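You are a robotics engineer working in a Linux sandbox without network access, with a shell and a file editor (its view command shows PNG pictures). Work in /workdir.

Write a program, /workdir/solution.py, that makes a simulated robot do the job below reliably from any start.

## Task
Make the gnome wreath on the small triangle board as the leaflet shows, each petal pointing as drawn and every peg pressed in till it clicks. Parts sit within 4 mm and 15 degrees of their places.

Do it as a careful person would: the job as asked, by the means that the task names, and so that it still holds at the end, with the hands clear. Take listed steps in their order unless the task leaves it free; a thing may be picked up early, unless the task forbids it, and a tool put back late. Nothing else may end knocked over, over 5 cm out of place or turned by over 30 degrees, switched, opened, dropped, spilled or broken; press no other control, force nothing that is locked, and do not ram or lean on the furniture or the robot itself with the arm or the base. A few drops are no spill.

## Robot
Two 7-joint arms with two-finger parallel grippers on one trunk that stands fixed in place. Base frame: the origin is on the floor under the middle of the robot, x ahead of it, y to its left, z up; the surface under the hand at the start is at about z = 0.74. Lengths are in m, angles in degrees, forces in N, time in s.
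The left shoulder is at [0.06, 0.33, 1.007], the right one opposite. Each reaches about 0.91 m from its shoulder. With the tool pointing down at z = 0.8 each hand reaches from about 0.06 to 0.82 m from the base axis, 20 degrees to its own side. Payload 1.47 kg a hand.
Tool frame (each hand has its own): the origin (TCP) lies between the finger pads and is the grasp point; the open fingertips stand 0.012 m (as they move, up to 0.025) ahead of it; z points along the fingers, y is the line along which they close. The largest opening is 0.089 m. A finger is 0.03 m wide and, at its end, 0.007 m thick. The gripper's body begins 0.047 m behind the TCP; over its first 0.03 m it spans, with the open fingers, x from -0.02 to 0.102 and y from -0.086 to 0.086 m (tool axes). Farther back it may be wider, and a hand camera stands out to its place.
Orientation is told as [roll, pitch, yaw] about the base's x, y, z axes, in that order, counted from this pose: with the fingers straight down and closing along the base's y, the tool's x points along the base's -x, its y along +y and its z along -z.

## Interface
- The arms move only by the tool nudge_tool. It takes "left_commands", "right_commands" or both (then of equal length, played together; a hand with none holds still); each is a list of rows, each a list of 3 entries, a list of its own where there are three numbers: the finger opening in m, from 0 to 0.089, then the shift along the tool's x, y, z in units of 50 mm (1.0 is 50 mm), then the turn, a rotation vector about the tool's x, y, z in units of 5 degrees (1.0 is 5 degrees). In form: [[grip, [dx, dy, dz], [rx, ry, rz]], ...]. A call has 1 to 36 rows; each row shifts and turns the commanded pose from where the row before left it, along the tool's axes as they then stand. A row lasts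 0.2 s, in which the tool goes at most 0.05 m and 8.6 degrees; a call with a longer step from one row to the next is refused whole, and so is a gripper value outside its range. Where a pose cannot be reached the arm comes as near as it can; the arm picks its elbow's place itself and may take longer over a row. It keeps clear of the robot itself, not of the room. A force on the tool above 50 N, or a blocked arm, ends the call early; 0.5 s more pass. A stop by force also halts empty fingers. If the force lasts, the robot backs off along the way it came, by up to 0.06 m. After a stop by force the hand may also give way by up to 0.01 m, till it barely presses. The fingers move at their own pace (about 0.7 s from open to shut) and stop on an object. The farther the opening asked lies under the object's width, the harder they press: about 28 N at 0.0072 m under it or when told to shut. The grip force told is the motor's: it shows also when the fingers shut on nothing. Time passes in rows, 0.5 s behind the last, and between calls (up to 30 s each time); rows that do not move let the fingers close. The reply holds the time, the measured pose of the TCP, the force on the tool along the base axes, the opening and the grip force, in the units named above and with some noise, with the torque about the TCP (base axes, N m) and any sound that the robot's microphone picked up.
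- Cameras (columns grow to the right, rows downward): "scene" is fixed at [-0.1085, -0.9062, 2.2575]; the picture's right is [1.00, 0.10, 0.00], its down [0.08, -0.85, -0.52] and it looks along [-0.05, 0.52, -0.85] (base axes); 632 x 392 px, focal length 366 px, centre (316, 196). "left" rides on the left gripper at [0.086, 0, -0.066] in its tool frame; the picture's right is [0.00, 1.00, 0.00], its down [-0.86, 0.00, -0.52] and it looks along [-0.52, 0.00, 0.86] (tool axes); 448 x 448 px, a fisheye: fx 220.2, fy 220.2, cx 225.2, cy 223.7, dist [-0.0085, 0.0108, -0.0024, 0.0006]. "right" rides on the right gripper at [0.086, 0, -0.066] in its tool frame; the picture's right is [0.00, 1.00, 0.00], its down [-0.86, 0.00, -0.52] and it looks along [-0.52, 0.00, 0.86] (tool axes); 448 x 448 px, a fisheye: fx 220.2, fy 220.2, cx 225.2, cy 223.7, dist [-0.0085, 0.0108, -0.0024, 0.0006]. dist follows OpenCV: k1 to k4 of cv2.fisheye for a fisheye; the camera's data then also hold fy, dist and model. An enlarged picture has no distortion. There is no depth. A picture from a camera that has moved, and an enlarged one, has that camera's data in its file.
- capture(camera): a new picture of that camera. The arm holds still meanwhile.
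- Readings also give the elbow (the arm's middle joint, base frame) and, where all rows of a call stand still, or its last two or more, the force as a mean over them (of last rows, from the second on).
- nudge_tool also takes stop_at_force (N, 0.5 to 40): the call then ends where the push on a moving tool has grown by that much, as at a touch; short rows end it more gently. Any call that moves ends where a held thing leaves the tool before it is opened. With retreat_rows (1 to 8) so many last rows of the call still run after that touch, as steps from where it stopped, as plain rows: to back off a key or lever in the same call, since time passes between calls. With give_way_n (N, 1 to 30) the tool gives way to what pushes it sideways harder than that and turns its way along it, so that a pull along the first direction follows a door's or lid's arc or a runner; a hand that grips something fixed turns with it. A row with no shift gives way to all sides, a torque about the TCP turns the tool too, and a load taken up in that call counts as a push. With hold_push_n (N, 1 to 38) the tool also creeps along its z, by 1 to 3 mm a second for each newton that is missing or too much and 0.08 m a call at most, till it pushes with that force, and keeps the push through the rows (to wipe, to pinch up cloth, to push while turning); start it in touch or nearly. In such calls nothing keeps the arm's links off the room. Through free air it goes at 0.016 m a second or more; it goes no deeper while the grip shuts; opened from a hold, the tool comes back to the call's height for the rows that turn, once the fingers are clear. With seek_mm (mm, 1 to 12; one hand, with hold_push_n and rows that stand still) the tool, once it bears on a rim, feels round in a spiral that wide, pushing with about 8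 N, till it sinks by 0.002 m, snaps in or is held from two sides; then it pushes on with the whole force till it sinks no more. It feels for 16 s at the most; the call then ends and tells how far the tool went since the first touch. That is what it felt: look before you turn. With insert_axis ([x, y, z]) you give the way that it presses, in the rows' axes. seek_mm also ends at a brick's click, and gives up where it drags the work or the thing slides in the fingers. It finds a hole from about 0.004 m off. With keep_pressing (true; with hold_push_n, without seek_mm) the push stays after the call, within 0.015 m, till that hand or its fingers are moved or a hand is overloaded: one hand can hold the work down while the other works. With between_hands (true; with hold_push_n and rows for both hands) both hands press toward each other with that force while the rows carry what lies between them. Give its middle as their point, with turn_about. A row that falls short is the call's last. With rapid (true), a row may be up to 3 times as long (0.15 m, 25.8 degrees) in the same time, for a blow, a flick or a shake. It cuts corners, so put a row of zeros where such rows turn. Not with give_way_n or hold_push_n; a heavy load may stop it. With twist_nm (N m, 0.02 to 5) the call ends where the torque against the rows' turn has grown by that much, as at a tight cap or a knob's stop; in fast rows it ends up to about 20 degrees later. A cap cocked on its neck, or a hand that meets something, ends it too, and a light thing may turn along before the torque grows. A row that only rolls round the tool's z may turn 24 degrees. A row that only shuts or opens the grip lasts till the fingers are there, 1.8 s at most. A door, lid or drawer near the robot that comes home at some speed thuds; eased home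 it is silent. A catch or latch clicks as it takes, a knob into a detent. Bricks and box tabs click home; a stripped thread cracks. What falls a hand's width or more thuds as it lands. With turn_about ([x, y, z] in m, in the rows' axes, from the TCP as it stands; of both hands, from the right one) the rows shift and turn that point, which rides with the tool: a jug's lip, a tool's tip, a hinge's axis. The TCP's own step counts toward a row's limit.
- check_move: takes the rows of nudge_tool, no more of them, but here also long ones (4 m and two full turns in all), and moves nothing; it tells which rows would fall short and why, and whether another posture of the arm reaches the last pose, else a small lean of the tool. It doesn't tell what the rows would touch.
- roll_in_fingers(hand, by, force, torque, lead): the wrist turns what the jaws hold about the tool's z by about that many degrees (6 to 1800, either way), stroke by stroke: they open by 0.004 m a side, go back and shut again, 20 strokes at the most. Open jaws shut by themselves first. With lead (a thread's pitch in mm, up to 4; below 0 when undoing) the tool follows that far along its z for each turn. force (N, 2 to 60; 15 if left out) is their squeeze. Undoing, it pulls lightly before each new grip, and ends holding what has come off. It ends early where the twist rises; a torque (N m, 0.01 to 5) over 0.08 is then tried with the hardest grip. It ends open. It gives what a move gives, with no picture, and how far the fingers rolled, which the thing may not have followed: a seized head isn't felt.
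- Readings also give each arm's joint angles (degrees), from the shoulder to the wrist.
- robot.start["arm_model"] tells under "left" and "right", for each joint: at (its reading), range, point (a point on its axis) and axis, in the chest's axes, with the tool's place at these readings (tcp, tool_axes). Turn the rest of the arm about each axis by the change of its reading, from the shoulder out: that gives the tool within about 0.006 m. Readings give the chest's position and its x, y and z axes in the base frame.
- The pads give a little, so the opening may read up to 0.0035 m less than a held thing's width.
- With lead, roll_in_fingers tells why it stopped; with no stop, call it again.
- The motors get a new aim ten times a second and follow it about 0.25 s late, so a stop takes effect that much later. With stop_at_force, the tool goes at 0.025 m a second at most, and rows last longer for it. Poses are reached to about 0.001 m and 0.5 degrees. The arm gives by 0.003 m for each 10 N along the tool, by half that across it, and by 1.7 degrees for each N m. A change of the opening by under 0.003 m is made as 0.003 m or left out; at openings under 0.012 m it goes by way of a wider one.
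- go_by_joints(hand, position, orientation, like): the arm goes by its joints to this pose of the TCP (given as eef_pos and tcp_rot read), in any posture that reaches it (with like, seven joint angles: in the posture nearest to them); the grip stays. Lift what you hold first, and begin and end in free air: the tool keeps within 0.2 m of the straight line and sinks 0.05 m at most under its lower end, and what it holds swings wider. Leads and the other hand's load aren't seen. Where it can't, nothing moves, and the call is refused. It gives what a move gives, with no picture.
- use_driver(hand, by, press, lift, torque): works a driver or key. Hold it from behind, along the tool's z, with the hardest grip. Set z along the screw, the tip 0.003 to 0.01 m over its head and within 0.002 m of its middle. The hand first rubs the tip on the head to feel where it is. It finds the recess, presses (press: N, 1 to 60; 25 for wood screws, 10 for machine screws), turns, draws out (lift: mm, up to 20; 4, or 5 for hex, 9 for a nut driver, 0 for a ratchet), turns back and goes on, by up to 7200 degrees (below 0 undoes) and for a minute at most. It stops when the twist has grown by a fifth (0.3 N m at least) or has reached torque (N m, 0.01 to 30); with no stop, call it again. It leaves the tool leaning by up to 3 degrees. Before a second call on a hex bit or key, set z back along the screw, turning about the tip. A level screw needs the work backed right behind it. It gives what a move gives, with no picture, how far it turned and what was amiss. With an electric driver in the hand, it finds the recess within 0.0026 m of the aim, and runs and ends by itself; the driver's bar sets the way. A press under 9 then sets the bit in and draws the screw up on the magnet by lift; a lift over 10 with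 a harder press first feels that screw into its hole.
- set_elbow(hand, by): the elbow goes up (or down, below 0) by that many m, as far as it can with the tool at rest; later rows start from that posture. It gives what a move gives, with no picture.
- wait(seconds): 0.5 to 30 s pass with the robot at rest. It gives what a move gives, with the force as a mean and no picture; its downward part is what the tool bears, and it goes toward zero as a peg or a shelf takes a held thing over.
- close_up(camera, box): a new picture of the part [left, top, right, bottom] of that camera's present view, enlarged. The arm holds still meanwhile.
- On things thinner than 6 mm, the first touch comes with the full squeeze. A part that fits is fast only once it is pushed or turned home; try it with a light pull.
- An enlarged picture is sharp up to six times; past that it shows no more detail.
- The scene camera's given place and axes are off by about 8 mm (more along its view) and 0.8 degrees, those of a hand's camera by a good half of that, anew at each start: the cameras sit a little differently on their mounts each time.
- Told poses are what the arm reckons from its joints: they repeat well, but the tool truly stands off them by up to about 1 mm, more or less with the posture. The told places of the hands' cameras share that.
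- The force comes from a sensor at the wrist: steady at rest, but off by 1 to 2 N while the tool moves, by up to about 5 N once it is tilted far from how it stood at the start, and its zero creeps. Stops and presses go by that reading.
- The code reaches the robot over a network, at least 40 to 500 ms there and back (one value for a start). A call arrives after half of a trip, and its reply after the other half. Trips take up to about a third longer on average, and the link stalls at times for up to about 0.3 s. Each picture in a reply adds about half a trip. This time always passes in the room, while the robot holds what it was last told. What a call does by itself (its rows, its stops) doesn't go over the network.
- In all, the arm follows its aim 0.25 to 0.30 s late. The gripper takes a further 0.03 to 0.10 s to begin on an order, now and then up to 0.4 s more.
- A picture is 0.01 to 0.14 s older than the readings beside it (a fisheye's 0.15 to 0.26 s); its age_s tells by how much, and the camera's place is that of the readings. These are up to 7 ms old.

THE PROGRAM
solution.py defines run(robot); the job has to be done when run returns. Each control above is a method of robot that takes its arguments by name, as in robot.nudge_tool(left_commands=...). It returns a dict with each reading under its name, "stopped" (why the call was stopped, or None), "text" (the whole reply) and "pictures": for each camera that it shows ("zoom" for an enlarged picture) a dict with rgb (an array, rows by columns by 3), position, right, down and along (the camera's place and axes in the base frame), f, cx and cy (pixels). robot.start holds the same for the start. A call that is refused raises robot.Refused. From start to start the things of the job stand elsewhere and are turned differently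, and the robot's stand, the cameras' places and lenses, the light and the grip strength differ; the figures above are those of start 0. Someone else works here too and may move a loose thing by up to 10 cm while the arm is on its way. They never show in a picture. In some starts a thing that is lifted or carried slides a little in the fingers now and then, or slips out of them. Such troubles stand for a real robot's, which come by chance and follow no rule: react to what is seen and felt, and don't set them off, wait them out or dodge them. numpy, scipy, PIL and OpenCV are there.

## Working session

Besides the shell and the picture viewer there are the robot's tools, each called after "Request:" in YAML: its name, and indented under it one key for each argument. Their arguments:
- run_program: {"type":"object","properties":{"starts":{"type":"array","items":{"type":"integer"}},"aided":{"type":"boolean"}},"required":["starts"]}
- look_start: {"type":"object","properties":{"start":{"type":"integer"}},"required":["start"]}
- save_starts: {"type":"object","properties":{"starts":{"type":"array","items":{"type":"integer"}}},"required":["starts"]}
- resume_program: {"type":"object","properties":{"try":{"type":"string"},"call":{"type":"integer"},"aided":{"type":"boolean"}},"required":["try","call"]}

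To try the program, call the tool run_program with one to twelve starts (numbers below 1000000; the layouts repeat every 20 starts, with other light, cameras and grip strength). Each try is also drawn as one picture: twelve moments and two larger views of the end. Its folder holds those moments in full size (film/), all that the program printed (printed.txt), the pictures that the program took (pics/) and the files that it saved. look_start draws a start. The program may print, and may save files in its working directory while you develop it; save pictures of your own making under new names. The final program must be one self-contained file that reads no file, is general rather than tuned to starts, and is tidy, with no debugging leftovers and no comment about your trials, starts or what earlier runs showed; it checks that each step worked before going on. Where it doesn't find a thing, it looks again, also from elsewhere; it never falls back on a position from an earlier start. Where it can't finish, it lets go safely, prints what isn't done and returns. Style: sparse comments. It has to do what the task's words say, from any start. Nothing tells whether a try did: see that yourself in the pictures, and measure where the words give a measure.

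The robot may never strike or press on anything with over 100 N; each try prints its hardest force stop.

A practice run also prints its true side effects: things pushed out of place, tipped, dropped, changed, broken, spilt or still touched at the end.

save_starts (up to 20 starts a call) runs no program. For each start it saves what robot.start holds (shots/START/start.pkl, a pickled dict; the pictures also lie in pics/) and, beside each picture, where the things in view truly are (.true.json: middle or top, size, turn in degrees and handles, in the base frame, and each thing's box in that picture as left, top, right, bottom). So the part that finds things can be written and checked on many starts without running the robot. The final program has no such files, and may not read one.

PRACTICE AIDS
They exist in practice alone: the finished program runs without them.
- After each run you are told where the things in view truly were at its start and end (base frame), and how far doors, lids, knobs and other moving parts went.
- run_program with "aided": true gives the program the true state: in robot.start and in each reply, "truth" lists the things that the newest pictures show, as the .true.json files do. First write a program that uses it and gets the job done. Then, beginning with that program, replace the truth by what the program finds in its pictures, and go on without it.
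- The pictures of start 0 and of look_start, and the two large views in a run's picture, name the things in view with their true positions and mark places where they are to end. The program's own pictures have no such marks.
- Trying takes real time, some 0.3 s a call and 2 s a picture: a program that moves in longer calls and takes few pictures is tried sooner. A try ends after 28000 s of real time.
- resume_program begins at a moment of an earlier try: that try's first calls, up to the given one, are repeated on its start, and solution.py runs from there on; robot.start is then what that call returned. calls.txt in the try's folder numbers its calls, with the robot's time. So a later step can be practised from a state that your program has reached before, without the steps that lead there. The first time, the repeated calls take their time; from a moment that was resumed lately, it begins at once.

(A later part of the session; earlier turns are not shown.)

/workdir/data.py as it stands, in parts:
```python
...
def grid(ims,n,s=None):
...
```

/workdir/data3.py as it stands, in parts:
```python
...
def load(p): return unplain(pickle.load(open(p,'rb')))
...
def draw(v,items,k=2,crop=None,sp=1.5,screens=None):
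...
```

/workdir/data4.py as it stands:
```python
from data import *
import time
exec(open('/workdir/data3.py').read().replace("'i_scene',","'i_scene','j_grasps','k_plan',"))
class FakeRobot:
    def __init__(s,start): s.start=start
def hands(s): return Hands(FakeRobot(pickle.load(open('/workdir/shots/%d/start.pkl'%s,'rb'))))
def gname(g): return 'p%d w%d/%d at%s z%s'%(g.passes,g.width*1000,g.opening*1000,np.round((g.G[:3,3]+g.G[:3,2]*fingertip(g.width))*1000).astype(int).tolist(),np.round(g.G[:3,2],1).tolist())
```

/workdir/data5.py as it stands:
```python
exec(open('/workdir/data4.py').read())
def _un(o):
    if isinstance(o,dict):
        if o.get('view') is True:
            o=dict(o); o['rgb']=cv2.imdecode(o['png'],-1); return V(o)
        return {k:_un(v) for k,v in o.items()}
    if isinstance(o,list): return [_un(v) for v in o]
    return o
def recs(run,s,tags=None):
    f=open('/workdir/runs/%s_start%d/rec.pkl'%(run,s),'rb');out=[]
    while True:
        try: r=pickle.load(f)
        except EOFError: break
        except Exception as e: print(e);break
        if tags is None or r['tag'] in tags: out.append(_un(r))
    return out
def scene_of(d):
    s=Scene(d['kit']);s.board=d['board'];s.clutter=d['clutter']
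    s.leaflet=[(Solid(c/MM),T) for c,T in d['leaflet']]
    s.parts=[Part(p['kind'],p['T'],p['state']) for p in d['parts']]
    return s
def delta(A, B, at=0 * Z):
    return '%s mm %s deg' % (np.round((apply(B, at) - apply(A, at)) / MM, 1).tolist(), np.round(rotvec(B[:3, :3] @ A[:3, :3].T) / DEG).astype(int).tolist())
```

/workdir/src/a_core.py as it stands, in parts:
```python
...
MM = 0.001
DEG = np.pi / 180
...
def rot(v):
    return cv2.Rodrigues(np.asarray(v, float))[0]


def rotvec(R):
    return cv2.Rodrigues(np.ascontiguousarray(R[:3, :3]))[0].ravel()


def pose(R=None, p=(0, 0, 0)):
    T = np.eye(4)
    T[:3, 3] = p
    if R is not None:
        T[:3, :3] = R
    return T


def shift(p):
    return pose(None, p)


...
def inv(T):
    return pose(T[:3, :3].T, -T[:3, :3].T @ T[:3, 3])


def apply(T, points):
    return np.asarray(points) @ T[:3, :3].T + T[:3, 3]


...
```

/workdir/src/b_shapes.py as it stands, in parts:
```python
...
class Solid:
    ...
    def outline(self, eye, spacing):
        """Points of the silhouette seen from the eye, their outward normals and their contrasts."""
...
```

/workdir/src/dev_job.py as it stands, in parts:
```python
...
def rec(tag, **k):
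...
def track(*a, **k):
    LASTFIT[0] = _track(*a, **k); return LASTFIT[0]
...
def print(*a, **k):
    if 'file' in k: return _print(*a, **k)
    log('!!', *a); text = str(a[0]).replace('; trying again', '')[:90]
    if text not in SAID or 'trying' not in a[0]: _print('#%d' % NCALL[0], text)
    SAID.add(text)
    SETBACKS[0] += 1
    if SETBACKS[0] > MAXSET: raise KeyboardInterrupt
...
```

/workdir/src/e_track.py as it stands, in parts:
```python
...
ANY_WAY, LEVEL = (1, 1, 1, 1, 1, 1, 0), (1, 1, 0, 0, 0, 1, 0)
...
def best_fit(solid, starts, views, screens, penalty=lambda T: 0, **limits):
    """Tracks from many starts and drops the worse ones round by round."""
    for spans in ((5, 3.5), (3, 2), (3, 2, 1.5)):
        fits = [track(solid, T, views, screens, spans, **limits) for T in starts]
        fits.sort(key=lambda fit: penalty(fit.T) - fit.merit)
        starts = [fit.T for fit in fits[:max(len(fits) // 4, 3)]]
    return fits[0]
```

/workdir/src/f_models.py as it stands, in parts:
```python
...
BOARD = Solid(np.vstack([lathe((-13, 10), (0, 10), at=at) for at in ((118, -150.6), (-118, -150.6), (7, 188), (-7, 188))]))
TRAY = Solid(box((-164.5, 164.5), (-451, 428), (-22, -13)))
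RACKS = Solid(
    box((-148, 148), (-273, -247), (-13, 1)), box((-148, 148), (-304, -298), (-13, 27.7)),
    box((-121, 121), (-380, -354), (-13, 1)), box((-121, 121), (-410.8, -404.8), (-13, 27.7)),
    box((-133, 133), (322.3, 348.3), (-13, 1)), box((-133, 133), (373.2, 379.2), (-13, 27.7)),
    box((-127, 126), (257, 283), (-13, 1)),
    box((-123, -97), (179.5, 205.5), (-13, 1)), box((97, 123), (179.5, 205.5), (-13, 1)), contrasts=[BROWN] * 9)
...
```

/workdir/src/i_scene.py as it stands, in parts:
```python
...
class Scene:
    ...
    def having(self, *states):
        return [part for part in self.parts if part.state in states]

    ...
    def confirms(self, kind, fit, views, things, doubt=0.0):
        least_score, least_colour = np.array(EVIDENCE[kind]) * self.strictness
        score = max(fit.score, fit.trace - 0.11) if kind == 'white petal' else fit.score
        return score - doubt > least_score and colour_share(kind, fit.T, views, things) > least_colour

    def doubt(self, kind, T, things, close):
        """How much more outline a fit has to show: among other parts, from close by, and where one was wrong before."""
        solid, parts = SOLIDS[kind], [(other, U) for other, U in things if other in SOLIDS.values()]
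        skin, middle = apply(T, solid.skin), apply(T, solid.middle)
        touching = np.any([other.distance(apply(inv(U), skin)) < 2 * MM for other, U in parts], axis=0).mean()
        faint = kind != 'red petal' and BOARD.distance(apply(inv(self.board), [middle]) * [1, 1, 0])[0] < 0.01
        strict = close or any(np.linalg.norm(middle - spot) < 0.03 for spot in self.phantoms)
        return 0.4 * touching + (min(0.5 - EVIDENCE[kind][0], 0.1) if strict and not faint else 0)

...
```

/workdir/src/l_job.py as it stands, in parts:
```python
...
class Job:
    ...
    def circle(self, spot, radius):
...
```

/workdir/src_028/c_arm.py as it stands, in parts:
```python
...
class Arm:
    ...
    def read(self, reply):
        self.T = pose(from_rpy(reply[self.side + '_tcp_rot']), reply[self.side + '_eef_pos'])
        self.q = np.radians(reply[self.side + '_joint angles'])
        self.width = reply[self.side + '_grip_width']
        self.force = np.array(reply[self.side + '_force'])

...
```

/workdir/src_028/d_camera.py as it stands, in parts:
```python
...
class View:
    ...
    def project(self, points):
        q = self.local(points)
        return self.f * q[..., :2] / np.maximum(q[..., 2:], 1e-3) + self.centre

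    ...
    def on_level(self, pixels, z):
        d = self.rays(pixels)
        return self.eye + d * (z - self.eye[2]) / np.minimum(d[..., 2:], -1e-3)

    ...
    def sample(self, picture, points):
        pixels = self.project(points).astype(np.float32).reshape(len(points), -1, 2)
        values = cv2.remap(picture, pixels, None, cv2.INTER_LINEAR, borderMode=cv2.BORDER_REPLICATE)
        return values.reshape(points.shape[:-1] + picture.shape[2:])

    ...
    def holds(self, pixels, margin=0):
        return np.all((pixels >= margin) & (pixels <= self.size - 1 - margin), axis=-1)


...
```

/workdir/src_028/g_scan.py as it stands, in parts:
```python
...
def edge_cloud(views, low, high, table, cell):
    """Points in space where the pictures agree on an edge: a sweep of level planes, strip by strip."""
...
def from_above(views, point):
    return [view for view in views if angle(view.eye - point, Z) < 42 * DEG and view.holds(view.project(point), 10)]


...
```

```bash
cd /workdir; export OMP_NUM_THREADS=1 OPENBLAS_NUM_THREADS=1; cat > t51.py <<'E'
exec(open('data5.py').read())
f=open('runs/031_start68/rec.pkl','rb');R=[]
while True:
    try: r=pickle.load(f)
    except EOFError: break
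    if r['call']>=860 and r['call']<=1180: R.append(r)
r=_un([r for r in R if r['tag']=='stock' and r['call']==1174][0]);sc=scene_of(r['scene']);vs=r['views']
t=time.time()
starts=[shift([x,y,0])@sc.kit@pose(rot(Z*a*DEG)) for x in (-.1,-.09,-.08,-.07) for y in (-.02,-.01,0,.01,.02) for a in (-9,-7,-5)]
fit=best_fit(RACKS,starts,vs[::3],[],freedom=LEVEL)
print(delta(sc.kit,fit.T),fit.score,time.time()-t)
new=fit.T
b=track(BOARD,new@inv(sc.kit)@sc.board,from_above(vs,new[:3,3]),[],(8,5,3,2),LEVEL);print('board',delta(new@inv(sc.kit)@sc.board,b.T),b.score)
for r in R:
    r=_un(r);s=scene_of(r['scene']);vs=r['views']
    groups=[vs] if len(vs)<10 else [vs[k:k+5] for k in range(0,len(vs),5)]
    for g in groups:
        out=[]
        for K in (sc.kit,new):
            for S in (TRAY,RACKS):
                F=track(S,K,g,[],(3,2),LEVEL); out.append('%.2f/%3.0f'%(F.score,max(F.merit,-99)))
        print(r['tag'],r['call'],np.mean([v.eye[:2] for v in g],0).round(2),*out)
E
timeout 500 python3 t51.py
```

```text
[-92.2, 8.0, -0.0] mm [0, 0, -3] deg 0.16687988659670588 7.990757942199707
board [2.3, -3.4, -0.0] mm [0, 0, 1] deg 0.0903957695278714
stock 873 [0.66 0.24] 0.05/ -7 0.04/-13 0.03/ -6 0.05/ -6
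stock 873 [0.54 0.18] 0.05/-10 0.05/-20 0.05/ -9 0.06/-14
stock 873 [0.42 0.24] 0.06/ -7 0.06/-19 0.06/ -9 0.07/-20
stock 873 [0.29 0.18] 0.05/ -8 0.10/ -7 0.09/ -7 0.07/-16
stock 873 [ 0.65 -0.36] 0.07/ -5 0.08/ -5 0.06/ -3 0.08/ -1
stock 873 [ 0.53 -0.3 ] 0.05/ -8 0.09/-14 0.04/ -7 0.07/ -6
stock 873 [ 0.41 -0.36] 0.05/ -9 0.13/-13 0.05/ -7 0.09/-13
stock 873 [ 0.3 -0.3] 0.06/ -8 0.11/-12 0.10/ -5 0.06/-26
lookfor 887 [ 0.7 -0.5] 0.00/ -1 0.00/-99 0.00/-99 0.00/-99
lookfor 898 [ 0.71 -0.32] 0.21/  0 0.00/-99 0.00/-99 0.00/-99
lookfor 909 [ 0.7  -0.14] 0.09/ -3 0.00/-99 0.00/-99 0.00/-99
lookfor 922 [0.67 0.06] 0.14/ -1 0.00/-99 0.00/-99 0.00/-99
lookfor 933 [0.71 0.22] 0.02/ -5 0.08/ -4 0.18/ -0 0.00/-99
lookfor 944 [0.71 0.4 ] 0.02/ -3 0.20/  0 0.12/ -0 0.00/-99
lookfor 959 [ 0.34 -0.5 ] 0.40/  8 0.50/ 31 0.17/ -1 0.24/  4
lookfor 970 [ 0.34 -0.32] 0.15/ -1 0.64/ 69 0.07/ -1 0.22/  4
lookfor 982 [ 0.34 -0.14] 0.09/ -3 0.06/ -0 0.10/ -1 0.07/ -1
lookfor 996 [0.34 0.04] 0.13/ -2 0.12/ -1 0.20/  0 0.60/  4
lookfor 1007 [0.34 0.22] 0.10/ -3 0.53/ 32 0.24/  1 0.61/ 61
lookfor 1019 [0.34 0.4 ] 0.35/  4 0.62/ 15 0.20/  0 0.32/  8
lookfor 1034 [ 0.52 -0.5 ] 0.20/ -0 0.17/ -2 0.03/ -4 0.13/ -1
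lookfor 1045 [ 0.52 -0.32] 0.01/ -3 0.31/ 13 0.07/ -3 0.11/ -4
lookfor 1056 [ 0.52 -0.14] 0.03/ -5 0.00/-99 0.04/ -6 0.00/-99
lookfor 1069 [0.52 0.04] 0.09/ -2 0.18/ -0 0.13/ -3 0.24/  1
lookfor 1080 [0.52 0.22] 0.09/ -2 0.38/ 31 0.14/ -2 0.17/ -4
lookfor 1091 [0.52 0.4 ] 0.36/  6 0.54/ 17 0.17/ -1 0.12/ -3
stock 1174 [0.7  0.21] 0.06/ -6 0.16/ -2 0.11/ -3 0.10/ -2
stock 1174 [0.57 0.16] 0.09/ -6 0.26/  8 0.08/ -7 0.13/ -5
stock 1174 [0.46 0.24] 0.07/ -8 0.40/ 33 0.13/ -4 0.17/ -5
stock 1174 [0.33 0.19] 0.05/ -7 0.40/ 18 0.10/ -6 0.19/ -1
stock 1174 [ 0.62 -0.39] 0.07/ -6 0.16/ -3 0.06/ -4 0.18/ -0
stock 1174 [ 0.51 -0.32] 0.02/-10 0.15/ -8 0.04/ -7 0.15/ -3
stock 1174 [ 0.39 -0.37] 0.14/ -4 0.08/-19 0.08/ -6 0.19/ -2
stock 1174 [ 0.28 -0.29] 0.05/ -8 0.10/-11 0.13/ -4 0.15/-10
```

```bash
cd /workdir; export OMP_NUM_THREADS=1 OPENBLAS_NUM_THREADS=1; cat > t52.py <<'E'
exec(open('data5.py').read())
f=open('runs/031_start68/rec.pkl','rb');R=[]
last=None
while True:
    try: r=pickle.load(f)
    except EOFError: break
    if 'scene' in r:
        s=r['scene'];key=(tuple(s['kit'][:2,3].round(3)),round(rotvec(s['kit'])[2]/DEG,1),tuple(s['board'][:2,3].round(2)),round(rotvec(s['board'])[2]/DEG))
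        if key!=last: print(r['tag'],r['call'],*[np.array(k).tolist() for k in key])
        last=key
    if r['tag']=='stock' and r['call'] in (873,1174): R.append(r)
ims=[]
for r in R:
    r=_un(r);sc=scene_of(r['scene']);vs=r['views']
    # orthomosaic
    xs,ys=np.meshgrid(np.arange(.8,.1,-.001),np.arange(.65,-.7,-.001),indexing='ij')
    P=np.dstack([xs,ys,np.full_like(xs,sc.table+.015)])
    best=np.full(xs.shape,9.);im=np.zeros(xs.shape+(3,),np.uint8)
    for v in vs:
        d=np.linalg.norm(P[...,:2]-v.eye[:2],axis=-1);ok=v.holds(v.project(P),2)&(d<best)
        im[ok]=v.sample(v.rgb,P)[ok];best[ok]=d[ok]
    for S,T,c in ((RACKS,sc.kit,(0,255,0)),(TRAY,sc.kit,(255,0,0)),(BOARD,sc.board,(0,0,255))):
        p=apply(T,S.outline(np.array([0,0,5.]),.005)[0])
        for q in p: cv2.circle(im,(int((.65-q[1])/.001),int((.8-q[0])/.001)),1,c,-1)
    ims.append(im)
cv2.imwrite('tmp/a.png',np.vstack(ims)[...,::-1])
E
timeout 500 python3 t52.py
```

```text
stock 102 [0.44, -0.053] 0.1 [0.44, -0.05] 0
board 294 [0.44, -0.053] 0.1 [0.44, -0.05] 1
board 377 [0.44, -0.053] 0.1 [0.44, -0.05] 0
board 403 [0.44, -0.053] 0.1 [0.44, -0.05] 1
board 578 [0.44, -0.053] 0.1 [0.44, -0.05] 0
board 665 [0.44, -0.053] 0.1 [0.44, -0.05] 1
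board 698 [0.44, -0.053] 0.1 [0.44, -0.05] 0
lookfor 970 [0.446, -0.063] -6.6 [0.44, -0.05] 0
lookfor 1273 [0.445, -0.07] -6.7 [0.44, -0.05] 0
lookfor 1318 [0.442, -0.07] -6.6 [0.44, -0.05] 0
lookfor 1388 [0.404, -0.066] -6.2 [0.44, -0.05] 0
lookfor 1586 [0.403, -0.072] -6.7 [0.44, -0.05] 0
lookfor 1658 [0.404, -0.073] -6.5 [0.44, -0.05] 0
```

View /workdir/tmp/a.png

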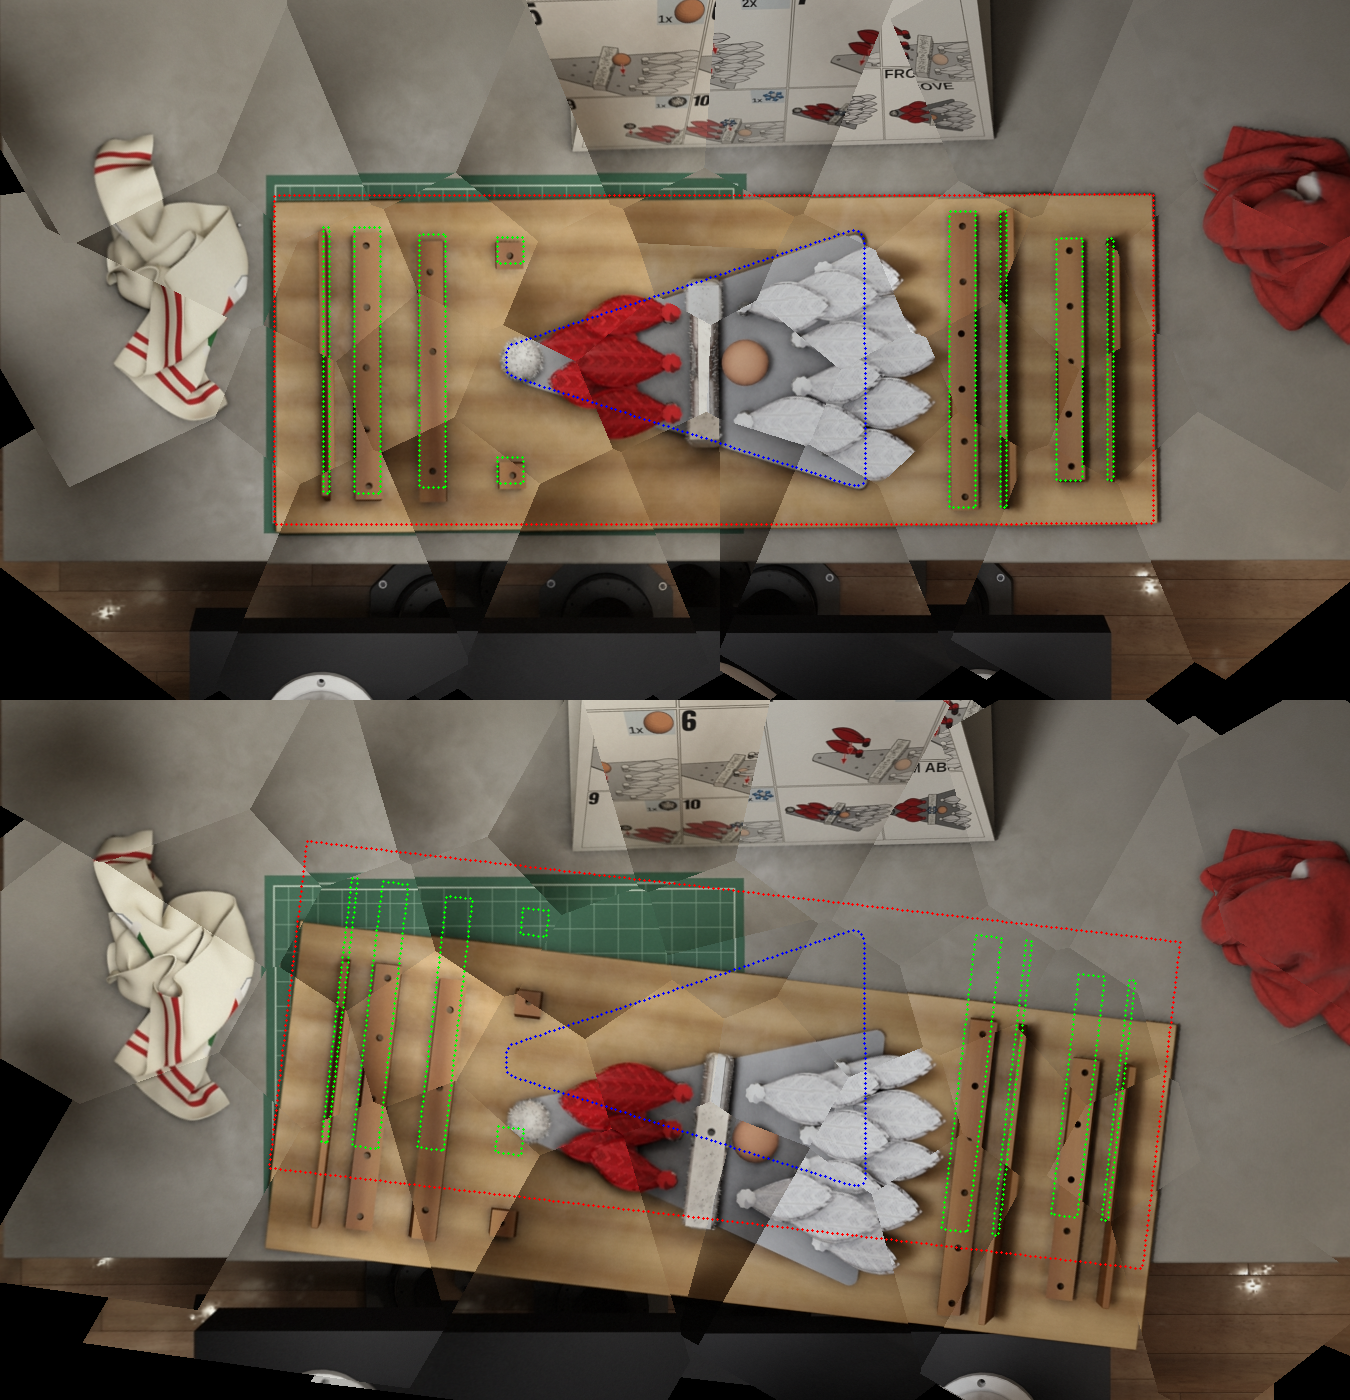

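```bash
cd /workdir; ls runs/031_start68/pics | head -5; ls runs/031_start68/pics | wc -l; export OMP_NUM_THREADS=1 OPENBLAS_NUM_THREADS=1; cat > t53.py <<'E'
exec(open('data5.py').read())
f=open('runs/031_start68/rec.pkl','rb');R=[]
while True:
    try: r=pickle.load(f)
    except EOFError: break
    if r['call'] in (748,764,791,873): R.append(_un(r))
    if r['call']>873: break
ims=[]
for r in R:
    vs=r['views']
    if r['tag']=='examine' and r['call']==748: ims+=[draw(v,[],1) for v in vs[:1]]
    if r['tag']=='inspect': ims+=[draw(v,[],1) for v in vs]
    if r['tag']=='lookfor': ims+=[draw(v,[],1) for v in vs[:4]]
    if r['tag']=='stock': ims+=[draw(vs[k],[],1) for k in (2,5,6,7)]
cv2.imwrite('tmp/a.png',grid(ims,4,380)[...,::-1])
E
timeout 500 python3 t53.py
```

```text
000_left.json
000_left.png
000_right.json
000_right.png
000_scene.json
1148
```

View /workdir/tmp/a.png

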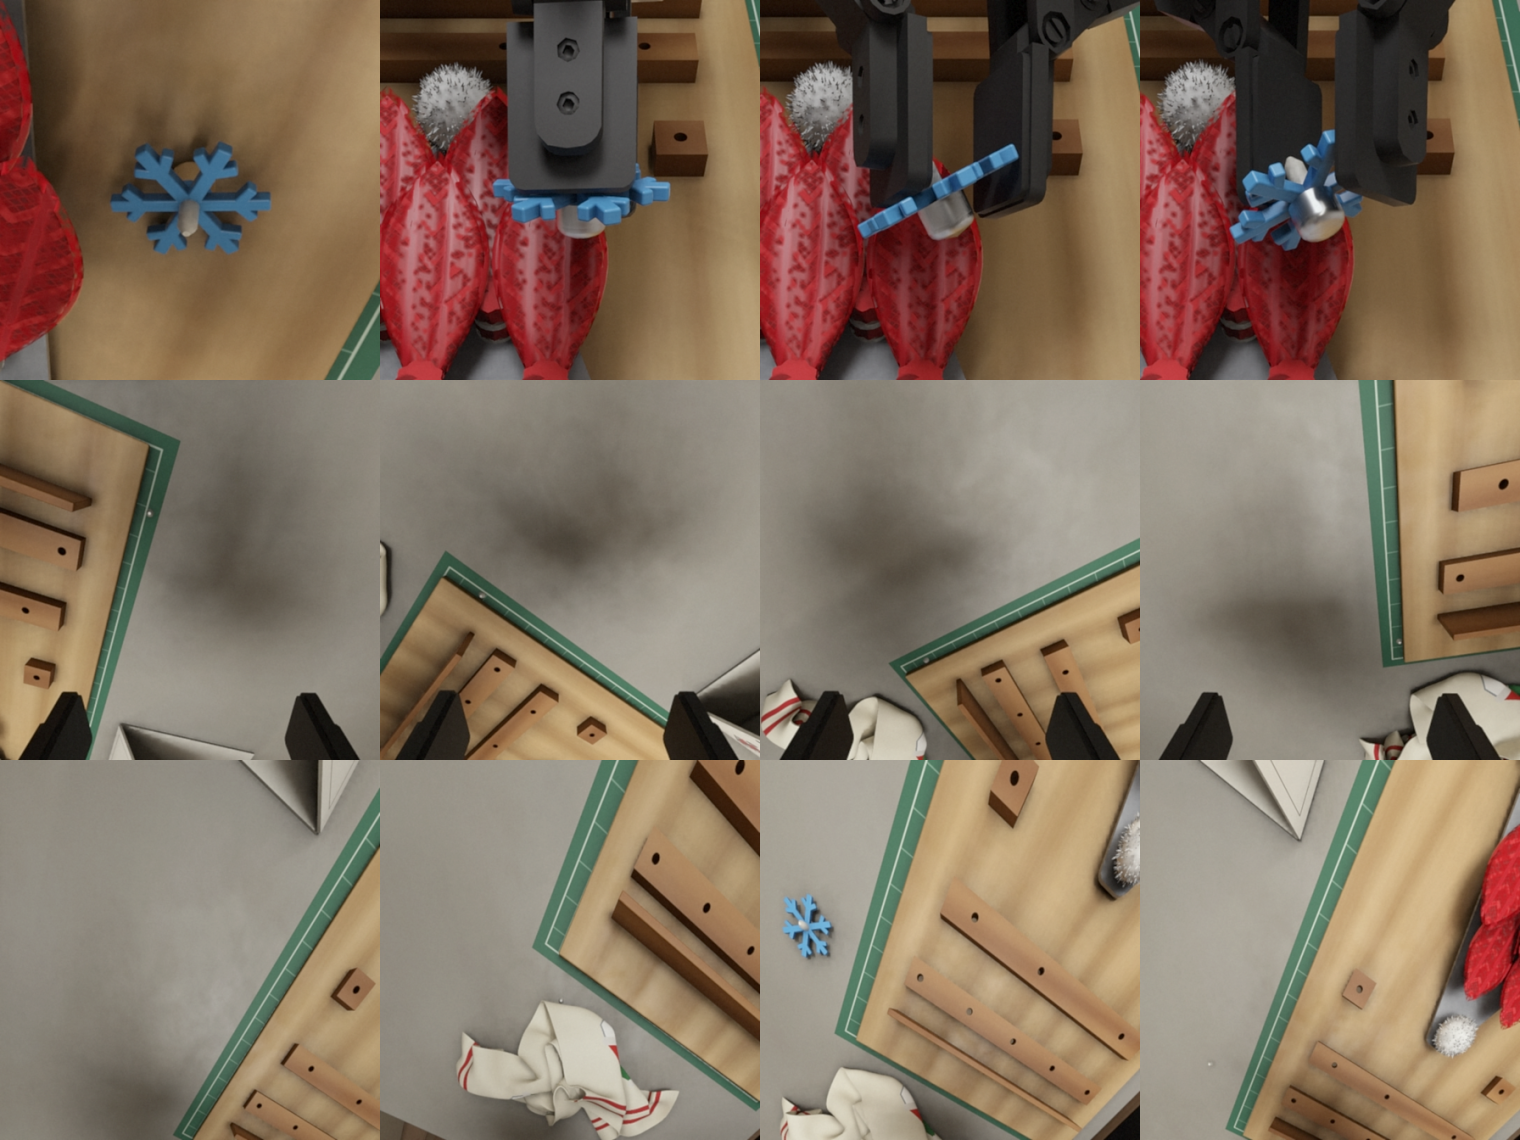

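```bash
cd /workdir; export OMP_NUM_THREADS=1 OPENBLAS_NUM_THREADS=1; cat > t54.py <<'E'
exec(open('data5.py').read())
f=open('runs/031_start68/rec.pkl','rb');R={}
while True:
    try: r=pickle.load(f)
    except EOFError: break
    if r['call'] in (791,873) and r['tag']!='examine': R[r['call']]=_un(r)
    if r['call']>873: break
ims=[]
pts=[(791,0,150,513-380),(791,1,482-380,596-380),(791,2,926-760,660-380),(791,3,1399-1140,642-380),(873,5,562-380,1000-760),(873,6,805-760,925-760),(873,7,1210-1140,1064-760)]
for c,k,u,w in pts:
    v=R[c]['views'][k];p=np.array([u,w])*v.size/380
    print(c,k,v.size,'eye',v.eye.round(3),'on table',v.on_level(p,.742).round(3))
    ims.append(cv2.resize(cv2.getRectSubPix(v.rgb,(60,60),(float(p[0]),float(p[1]))),(240,240),interpolation=cv2.INTER_CUBIC))
cv2.imwrite('tmp/a.png',grid(ims,4,240)[...,::-1])
E
timeout 500 python3 t54.py; grep -n "thud" runs/031_start68/log.txt | cut -c1-100;  grep -c thud runs/031_*/log.txt
```

```text
791 0 [448 448] eye [0.637 0.367 0.981] on table [0.617 0.331 0.742]
791 1 [448 448] eye [0.738 0.341 0.981] on table [0.609 0.338 0.742]
791 2 [448 448] eye [0.749 0.236 0.981] on table [0.608 0.345 0.742]
791 3 [448 448] eye [0.654 0.192 0.982] on table [0.606 0.354 0.742]
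873 5 [448 448] eye [0.558 0.423 1.057] on table [0.575 0.41  0.742]
873 6 [448 448] eye [0.509 0.303 1.057] on table [0.677 0.304 0.742]
873 7 [448 448] eye [0.559 0.183 1.058] on table [0.669 0.303 0.742]
860:   #726 1465.2 nudge l 11  [0.5317, 0.0651, 0.8764] [-29.4, 30.5, 41.6] F [1.1, -0.6, 1.0] w 0.0
949:   #805 1611.7 nudge l 6  [0.4622, 0.3815, 0.986] [0.0, 0.0, 120.0] F [0.6, -0.8, 1.1] w 0.0888 
runs/031_start60/log.txt:1
runs/031_start62/log.txt:0
runs/031_start63/log.txt:1
runs/031_start65/log.txt:0
runs/031_start66/log.txt:0
runs/031_start67/log.txt:0
runs/031_start68/log.txt:2
runs/031_start70/log.txt:1
runs/031_start77/log.txt:0
runs/031_start78/log.txt:0
```

View /workdir/tmp/a.png

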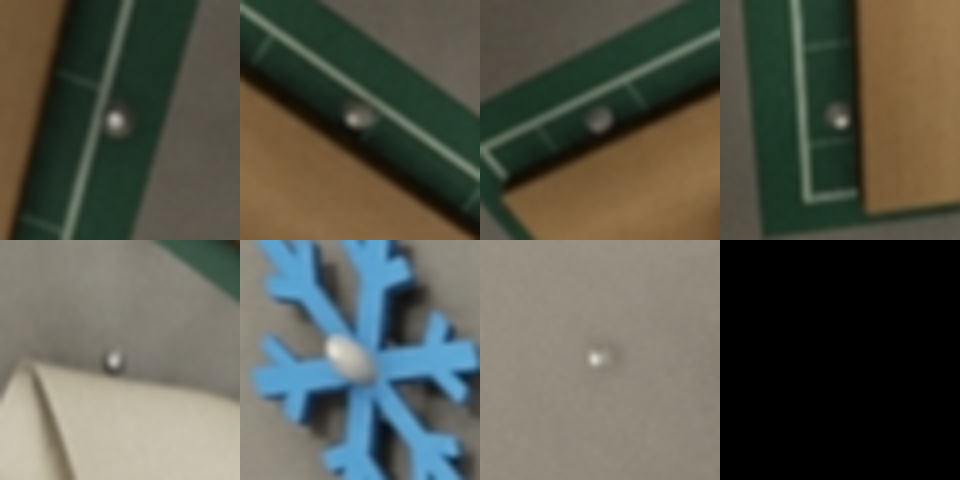

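```bash
cd /workdir
for f in runs/0{17,18,19,2?,3?}_start*/log.txt; do awk -v f=$f '/^   #/{n=substr($1,2)+0;next} /SETDOWN/{k=$3" "$4;w=3;printf "\n%s %d %s:",substr(f,6,11),n,k;next} w>0&&/^(EXAMINE|LOOKFOR)/{ if(index($0,"EXAMINE")){sub(/mm.*/,"");gsub(/ +/," ");printf " %s",substr($0,9);w=0} }' $f; done 2>/dev/null | sed -e 's/white petal/W/g' -e 's/red petal/R/g' | awk 'NF>3' | cut -c1-110 | awk '{k=$3; c[k]++; if (k ~ /snow/ || $0 ~ /False/) print} END{for(k in c) print k,c[k]}'
echo; grep -h "EXAMINE snowflake\|PICK snowflake loose" runs/0{17,18,19,2?,3?}_start*/log.txt | grep PICK | awk '{print $4,$5,$6,$7,$8,$9,$10,$11}' | cut -c1-80
```

```text
017_start0/ 256 R: R [0.722 0.444 0.76 ] False [0.0, 0.0, 0.0] 
018_start19 135 brim : brim [0.768 0.396 0.77 ] False [0.0, 0.0, 0.0] 
019_start27 646 W: W [ 0.62 -0.329 0.767] False [0.0, 0.0, 0.0] 
024_start29 1121 pompom : pompom [0.618 0.189 0.767] False [0.0, 0.0, 0.0] 
024_start38 1365 brim : brim [ 0.621 -0.521 0.788] False [0.0, 0.0, 0.0] 
031_start68 764 snowflake : snowflake [0.669 0.281 0.757] False [0.0, 0.0, 0.0] 
snowflake 1
W: 2
nose 31
R: 2
pompom 2
brim 8

[0.577 0.276 0.755] left p0 w14/30 at[0, 0,
[0.726 0.186 0.755] left p0 w14/30 at[0, 0,
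[ 0.472 -0.107 0.808] right p1 w44/60 at[0,
[0.579 0.178 0.755] left p0 w14/30 at[0, 0,
[0.625 0.113 0.753] left p0 w14/30 at[0, 0,
[0.577 0.276 0.754] left p0 w14/30 at[0, 0,
[0.598 0.373 0.752] left p0 w14/30 at[0, 0,
[0.63 0.349 0.754] left p0 w14/30 at[0, 0,
[0.578 0.289 0.755] left p0 w14/31 at[0, 0,
[0.626 0.207 0.755] left p0 w14/31 at[0, 0,
[0.534 0.05 0.76 ] left p1 w44/61 at[0,
[0.578 0.179 0.754] left p0 w14/31 at[0, 0,
```

```bash
cd /workdir; export OMP_NUM_THREADS=1 OPENBLAS_NUM_THREADS=1; cat t43.py | head -30; timeout 200 python3 t43.py 024 028 031 2>&1 | tail -40; grep -l "w44" runs/*/log.txt; cat src/b_shapes.py | sed -n 1,121p
```

```text
import glob,re,collections,sys
st=collections.defaultdict(lambda:[0,0,collections.Counter()])
for d in sum([glob.glob('runs/%s_start*'%r) for r in sys.argv[1:]],[]):
    try: L=[l.strip() for l in open(d+'/log.txt') if not l.startswith('   #')]
    except Exception: continue
    for i,l in enumerate(L):
        m=re.match(r'(PICK|HANDOVER) (?:(\w+ petal|\w+) (\w+) \[.*?\] )?(?:from )?\w+ (p\d w\d+)',l)
        if not m: continue
        key=(m[1][:4],(m[2] or '').split()[-1] if m[2] else '',m[3] or '',m[4])
        nxt=[x for x in L[i+1:i+4] if not x.startswith('LAST')][:1]
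        ok=nxt and not nxt[0].startswith('!!')
        st[key][0]+=bool(ok);st[key][1]+=1
        if not ok and nxt: st[key][2][re.sub(r'the (left|right|white|red) |; trying again|!! ','',nxt[0])[:28]]+=1
for k in sorted(st): print(*k,'%d/%d'%tuple(st[k][:2]),dict(st[k][2]))
HAND   p0 w17 77/107 {'go_by_joints was refused (it': 23, 'petal slipped out': 3, "the fingers didn't close on ": 4}
HAND   p0 w25 9/9 {}
HAND   p0 w31 11/18 {"the fingers didn't close on ": 6, 'Giving up: too many tries at': 1}
HAND   p1 w11 17/40 {'go_by_joints was refused (it': 23}
HAND   p1 w31 3/5 {"the fingers didn't close on ": 2}
HAND   p1 w35 9/9 {}
HAND   p1 w8 17/18 {'petal slipped out': 1}
HAND   p2 w17 2/2 {}
PICK brim loose p0 w31 2/2 {}
PICK brim loose p1 w31 3/3 {}
PICK brim loose p1 w35 5/5 {}
PICK brim racked p0 w31 23/23 {}
PICK nose loose p0 w41 6/6 {}
PICK nose loose p1 w41 5/5 {}
PICK nose racked p0 w41 19/20 {'go_by_joints was refused (it': 1}
PICK petal loose p0 w17 26/32 {'hand met something on its wa': 3, "petal isn't where it was": 2, 'petal slipped out': 1}
PICK petal loose p0 w25 3/4 {'petal slipped out': 1}
PICK petal loose p1 w11 35/47 {'petal slipped out': 2, 'petal is caught on something': 6, 'hand met something on its wa': 1, "the fingers didn't close on ": 2, "petal isn't where it was": 1}
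PICK petal loose p1 w43 0/8 {"the fingers didn't close on ": 7, 'petal slipped out': 1}
PICK petal loose p1 w6 1/4 {"the fingers didn't close on ": 3}
PICK petal loose p1 w8 23/23 {}
PICK petal loose p2 w17 31/33 {"the fingers didn't close on ": 2}
PICK petal racked p0 w17 235/240 {'petal slipped out': 4, "petal isn't where it was": 1}
PICK petal racked p0 w25 45/45 {}
PICK pompom loose p0 w38 3/3 {}
PICK pompom racked p0 w38 17/17 {}
PICK snowflake loose p0 w14 5/8 {"the fingers didn't close on ": 2, 'the snowflake slipped out': 1}
PICK snowflake loose p1 w44 1/1 {}
PICK snowflake racked p0 w14 11/11 {}
runs/019_start35/log.txt
runs/031_start68/log.txt


# ---------------------------------------------------------------- shapes

def across(axis):
    u = unit(np.cross(axis, X if abs(axis[0]) < 0.9 else Y))
    return u, np.cross(axis, u)


def directions(count):
    """Unit vectors spread evenly over the sphere."""
    z = 1 - (2 * np.arange(count) + 1) / count
    turn = np.arange(count) * np.pi * (3 - np.sqrt(5))
    return np.c_[np.sqrt(1 - z * z) * np.cos(turn), np.sqrt(1 - z * z) * np.sin(turn), z]


def thin_out(points, spacing):
    return points[np.unique(np.round(points / spacing), axis=0, return_index=True)[1]]


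def box(xs, ys, zs):
    return np.array([(x, y, z) for x in xs for y in ys for z in zs], float)


def lathe(*rings, sides=16, at=(0, 0)):
    """Corners of a body of revolution about z, from (height, radius) pairs."""
    turn = np.arange(sides) * 2 * np.pi / sides
    return np.vstack([np.c_[at[0] + r * np.cos(turn), at[1] + r * np.sin(turn), np.full(sides, z)] for z, r in rings])


# How each colour stands out from the wood and the table, in the tones of View.tones.
WHITE, RED, BLUE = (0.45, -1.0, -1.7), (0.0, 1.5, -0.5), (0.0, -1.2, -1.0)
PEACH, BROWN = (0.0, 2.0, -2.0), (-0.3, 1.5, 0.0)


class Solid:
    """A union of convex pieces, each given by its corners in millimetres."""

    def __init__(self, *pieces, contrasts=None):
        self.contrasts = np.array(contrasts or [WHITE] * len(pieces))
        self.hulls = [ConvexHull(piece * MM) for piece in pieces]
        self.pieces = [hull.points[hull.vertices] for hull in self.hulls]
        self.corners = np.vstack(self.pieces)
        self.middle = (self.corners.min(0) + self.corners.max(0)) / 2
        self.radius = np.linalg.norm(self.corners - self.middle, axis=1).max()
        planes = [np.unique(hull.equations.round(7), axis=0) for hull in self.hulls]
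        ends = np.cumsum([len(p) for p in planes])
        self.spans = [slice(end - len(p), end) for p, end in zip(planes, ends)]
        self.normals, self.offsets = np.split(np.vstack(planes).astype(np.float32), [3], axis=1)

    def most(self, values):
        """The greatest of each piece's values, given one row of them for each plane."""
        return np.array([values[span].max(0) for span in self.spans])

    def distance(self, points):
        """How far the points lie outside, at least; below zero inside."""
        return self.most(self.normals @ np.float32(points.T) + self.offsets).min(0)

    def entry(self, eye, points):
        """Where the rays from the eye enter, as a share of the way to the points."""
        closing = self.normals @ np.float32((points - eye).T)
        share = -(self.normals @ np.float32(eye[:, None]) + self.offsets) / np.where(closing == 0, 1e-12, closing)
        enters = self.most(np.where(closing < 0, share, 0))
        leaves = -self.most(np.where(closing < 0, -np.inf, -share))
        return np.where((enters < leaves) & (enters > 0), enters, np.inf).min(0)

    def outline(self, eye, spacing):
        """Points of the silhouette seen from the eye, their outward normals and their contrasts."""
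        axis = unit(self.middle - eye)
        plane = np.array(across(axis)).T
        points, normals = [], []
        for corners in self.pieces:
            flat = (corners - eye) @ plane / ((corners - eye) @ axis)[:, None]
            order = cv2.convexHull(flat.astype(np.float32), returnPoints=False)[:, 0]
            sides = np.roll(corners[order], -1, 0) - corners[order]
            lengths = np.linalg.norm(np.cross(sides, axis), axis=1)
            marks = np.arange(min(spacing, lengths.sum()) / 2, lengths.sum(), spacing)
            k = np.searchsorted(np.cumsum(lengths), marks)
            points.append(corners[order][k] + sides[k] * (1 - (np.cumsum(lengths)[k] - marks) / lengths[k])[:, None])
            normals.append(unit(np.cross(sides[k], points[-1] - eye)))
        contrasts = np.repeat(self.contrasts, [len(p) for p in points], axis=0)
        points, normals = np.vstack(points), np.vstack(normals)
        free = np.isinf(self.entry(eye, points + 0.6 * MM * normals))
        return points[free], normals[free], contrasts[free]

    def squashed(self, tool, share):
        """The solid as it looks when fingers at this pose pinch it to a share of its width."""
        pinch = tool @ np.diag([1, share, 1, 1]) @ inv(tool)
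        return Solid(*[apply(pinch, piece) / MM for piece in self.pieces], contrasts=self.contrasts.tolist())

    @cached_property
    def skin(self):
        """Points all over the surface."""
        corners = np.vstack([hull.points[hull.simplices] for hull in self.hulls])
        areas = np.linalg.norm(np.cross(corners[:, 1] - corners[:, 0], corners[:, 2] - corners[:, 0]), axis=1) / 2
        chance = np.random.default_rng(0)
        picks = chance.choice(len(areas), int(areas.sum() / (1.5 * MM) ** 2), p=areas / areas.sum())
        points = np.einsum('ij,ijk->ik', chance.dirichlet([0.7] * 3, len(picks)), corners[picks])
        points = thin_out(np.vstack([self.corners, points]), 3 * MM)
        return points[self.distance(points) > -0.5 * MM]


def fingertip(width):
    """How far the fingertips stand ahead of the TCP at this opening."""
    return np.sqrt(0.055 ** 2 - (width / 2 - 0.0078) ** 2) - 0.030


@lru_cache(maxsize=None)
def gripper_at(millimetres):
    w, tip = millimetres / 2, fingertip(millimetres * MM) / MM
    finger = [box((-16, 16), (w, w + 7.5), (tip - 40, tip)),
              box((-9, 9), (w, w + 14.5), (tip - 40, tip - 9)),
              np.vstack([box((-16, 16), (w + 4, w + 20), (tip - 53, tip - 39)),
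                         box((-16, 16), (4, 58 + 0.63 * w), (-62, -42))])]
    return Solid(*finger, *[piece * [1, -1, 1] for piece in finger],
                 box((-21, 21), (-46, 46), (-130, -47)), box((0, 112), (-32, 32), (-110, -58)),
                 box((-59, -20), (-20, 20), (-126, -84)), box((-45, 45), (-48, 48), (-300, -105)))


def gripper(width):
    return gripper_at(int(round(width / MM)))
```

```bash
cd /workdir; export OMP_NUM_THREADS=1 OPENBLAS_NUM_THREADS=1; cp -r src src_031; cat > t55.py <<'E'
exec(open('data5.py').read())
def level_match(things, T, cloud):
    """The pose within a push of T at which the things' outlines, seen from above, lie best on the cloud."""
    cell = 3 * MM
    outline = np.vstack([apply(inv(T) @ U, solid.outline(solid.middle + 5 * Z, cell)[0]) for solid, U in things])
    bins = [np.arange(-0.65, 0.65, cell)] * 2
    cloud = apply(inv(T), cloud)
    seen = ndimage.gaussian_filter(np.histogram2d(*cloud.T[:2], bins)[0].clip(0, 1), 1).astype(np.float32)
    seen -= ndimage.gaussian_filter(seen, 5)
    best = -np.inf, T
    for yaw in np.arange(-30, 30.1, 0.5) * DEG:
        stamp = np.histogram2d(*(outline @ rot(-Z * yaw)).T[:2], bins)[0][45:-45, 45:-45]
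        _, most, _, (j, i) = cv2.minMaxLoc(cv2.matchTemplate(seen, np.float32(stamp), cv2.TM_CCORR))
        best = max(best, (most, T @ pose(rot(Z * yaw), [(i - 45) * cell, (j - 45) * cell, 0])), key=lambda pair: pair[0])
    return best[1]
import sys
def stocks(run,s):
    f=open('runs/%s_start%d/rec.pkl'%(run,s),'rb')
    while True:
        try: r=pickle.load(f)
        except Exception: break
        if r['tag']=='stock': yield r
rng=np.random.default_rng(1)
for run,s in [(a.split(':')[0],int(a.split(':')[1])) for a in sys.argv[1:]]:
  for r in stocks(run,s):
    r=_un(r);sc=scene_of(r['scene']);vs=r['views']
    t=time.time()
    mid=sc.kit[:2,3]
    cloud=edge_cloud(vs,mid-[.3,.58],mid+[.3,.58],sc.table,2*MM);cloud=cloud[cloud[:,2]>sc.table+2.5*MM]
    t1=time.time()-t
    for k in range(2):
        P=sc.kit@pose(rot(Z*rng.uniform(-20,20)*DEG),np.r_[rng.uniform(-.07,.07,2),0])@inv(sc.kit) if k else np.eye(4)
        t=time.time()
        K=level_match([(TRAY,P@sc.kit),(RACKS,P@sc.kit)],P@sc.kit,cloud)
        B=level_match([(BOARD,P@sc.board)]+[(p.solid,P@p.T) for p in sc.having('placed')],P@sc.board,cloud)
        t2=time.time()-t
        fk=track(RACKS,K,vs[::2],[],(8,5,3,2),LEVEL)
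        M=B@inv(sc.board)
        fb=track(BOARD,B,from_above(vs,B[:3,3]),[(p.solid,M@p.T) for p in sc.having('placed')],(8,5,3,2),LEVEL)
        print(run,s,r['call'],len(sc.having('placed')),'%.0f+%.0fs'%(t1,t2),'kit',delta(sc.kit,fk.T),'%.2f'%fk.score,'board',delta(sc.board,fb.T),'%.2f'%fb.score,delta(B,fb.T))
E
timeout 580 python3 t55.py 031:68 031:67 028:27 2>&1 | sed -e 's/, -\?0.0\]/]/g' -e 's/\[-\?0, -\?0, /[/g'
```

```text
031 68 102 0 5+1s kit [0.2, 0.2] mm [0] deg 0.27 board [-0.2, -0.1] mm [0] deg 0.57 [-0.2, -0.1] mm [0] deg
031 68 102 0 5+1s kit [0.2, 0.2] mm [0] deg 0.27 board [-0.2, -0.1] mm [0] deg 0.57 [0.2, -0.8] mm [0] deg
031 68 873 19 4+1s kit [-3.8, 0.4] mm [1] deg 0.45 board [-3.4, -0.6] mm [0] deg 0.47 [-0.4, -0.6] mm [0] deg
031 68 873 19 4+1s kit [-3.8, 0.4] mm [1] deg 0.45 board [-3.4, -0.7] mm [0] deg 0.46 [0.6, -0.6] mm [0] deg
031 68 1174 19 5+1s kit [-81.6, 6.2] mm [0] deg 0.30 board [-79.6, -6.8] mm [-7] deg 0.54 [-1.6, -0.2] mm [0] deg
031 68 1174 19 5+1s kit [-81.6, 6.2] mm [0] deg 0.30 board [-79.6, -6.7] mm [-7] deg 0.54 [-1.0, -1.1] mm [0] deg
031 68 1483 19 5+2s kit [-43.0, 2.7] mm [-1] deg 0.35 board [-82.7, -12.4] mm [-7] deg 0.54 [-1.8, 0.1] mm [0] deg
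031 68 1483 19 5+1s kit [-43.1, 2.7] mm [-1] deg 0.35 board [-82.7, -12.4] mm [-7] deg 0.54 [-0.0, -0.6] mm [0] deg
031 67 101 0 4+1s kit [-0.1, 0.5] mm [0] deg 0.23 board [0.1, -0.1] mm [0] deg 0.42 [0.1, -0.1] mm [0] deg
031 67 101 0 4+1s kit [-0.1, 0.5] mm [0] deg 0.23 board [0.1, -0.0] mm [0] deg 0.42 [1.5, -1.6] mm [0] deg
028 27 101 0 5+2s kit [0.2, -0.0] mm [0] deg 0.24 board [-0.4, -0.3] mm [0] deg 0.61 [-0.4, -0.3] mm [0] deg
028 27 101 0 5+1s kit [0.2, -0.0] mm [0] deg 0.24 board [-0.4, -0.3] mm [0] deg 0.61 [-0.6, -0.0] mm [0] deg
028 27 1415 12 4+2s kit [-0.9, 1.0] mm [0] deg 0.41 board [-0.0, -0.2] mm [0] deg 0.63 [-0.0, -0.2] mm [0] deg
028 27 1415 12 4+1s kit [-0.9, 1.0] mm [0] deg 0.41 board [-0.0, -0.0] mm [0] deg 0.63 [0.6, -0.9] mm [0] deg
```

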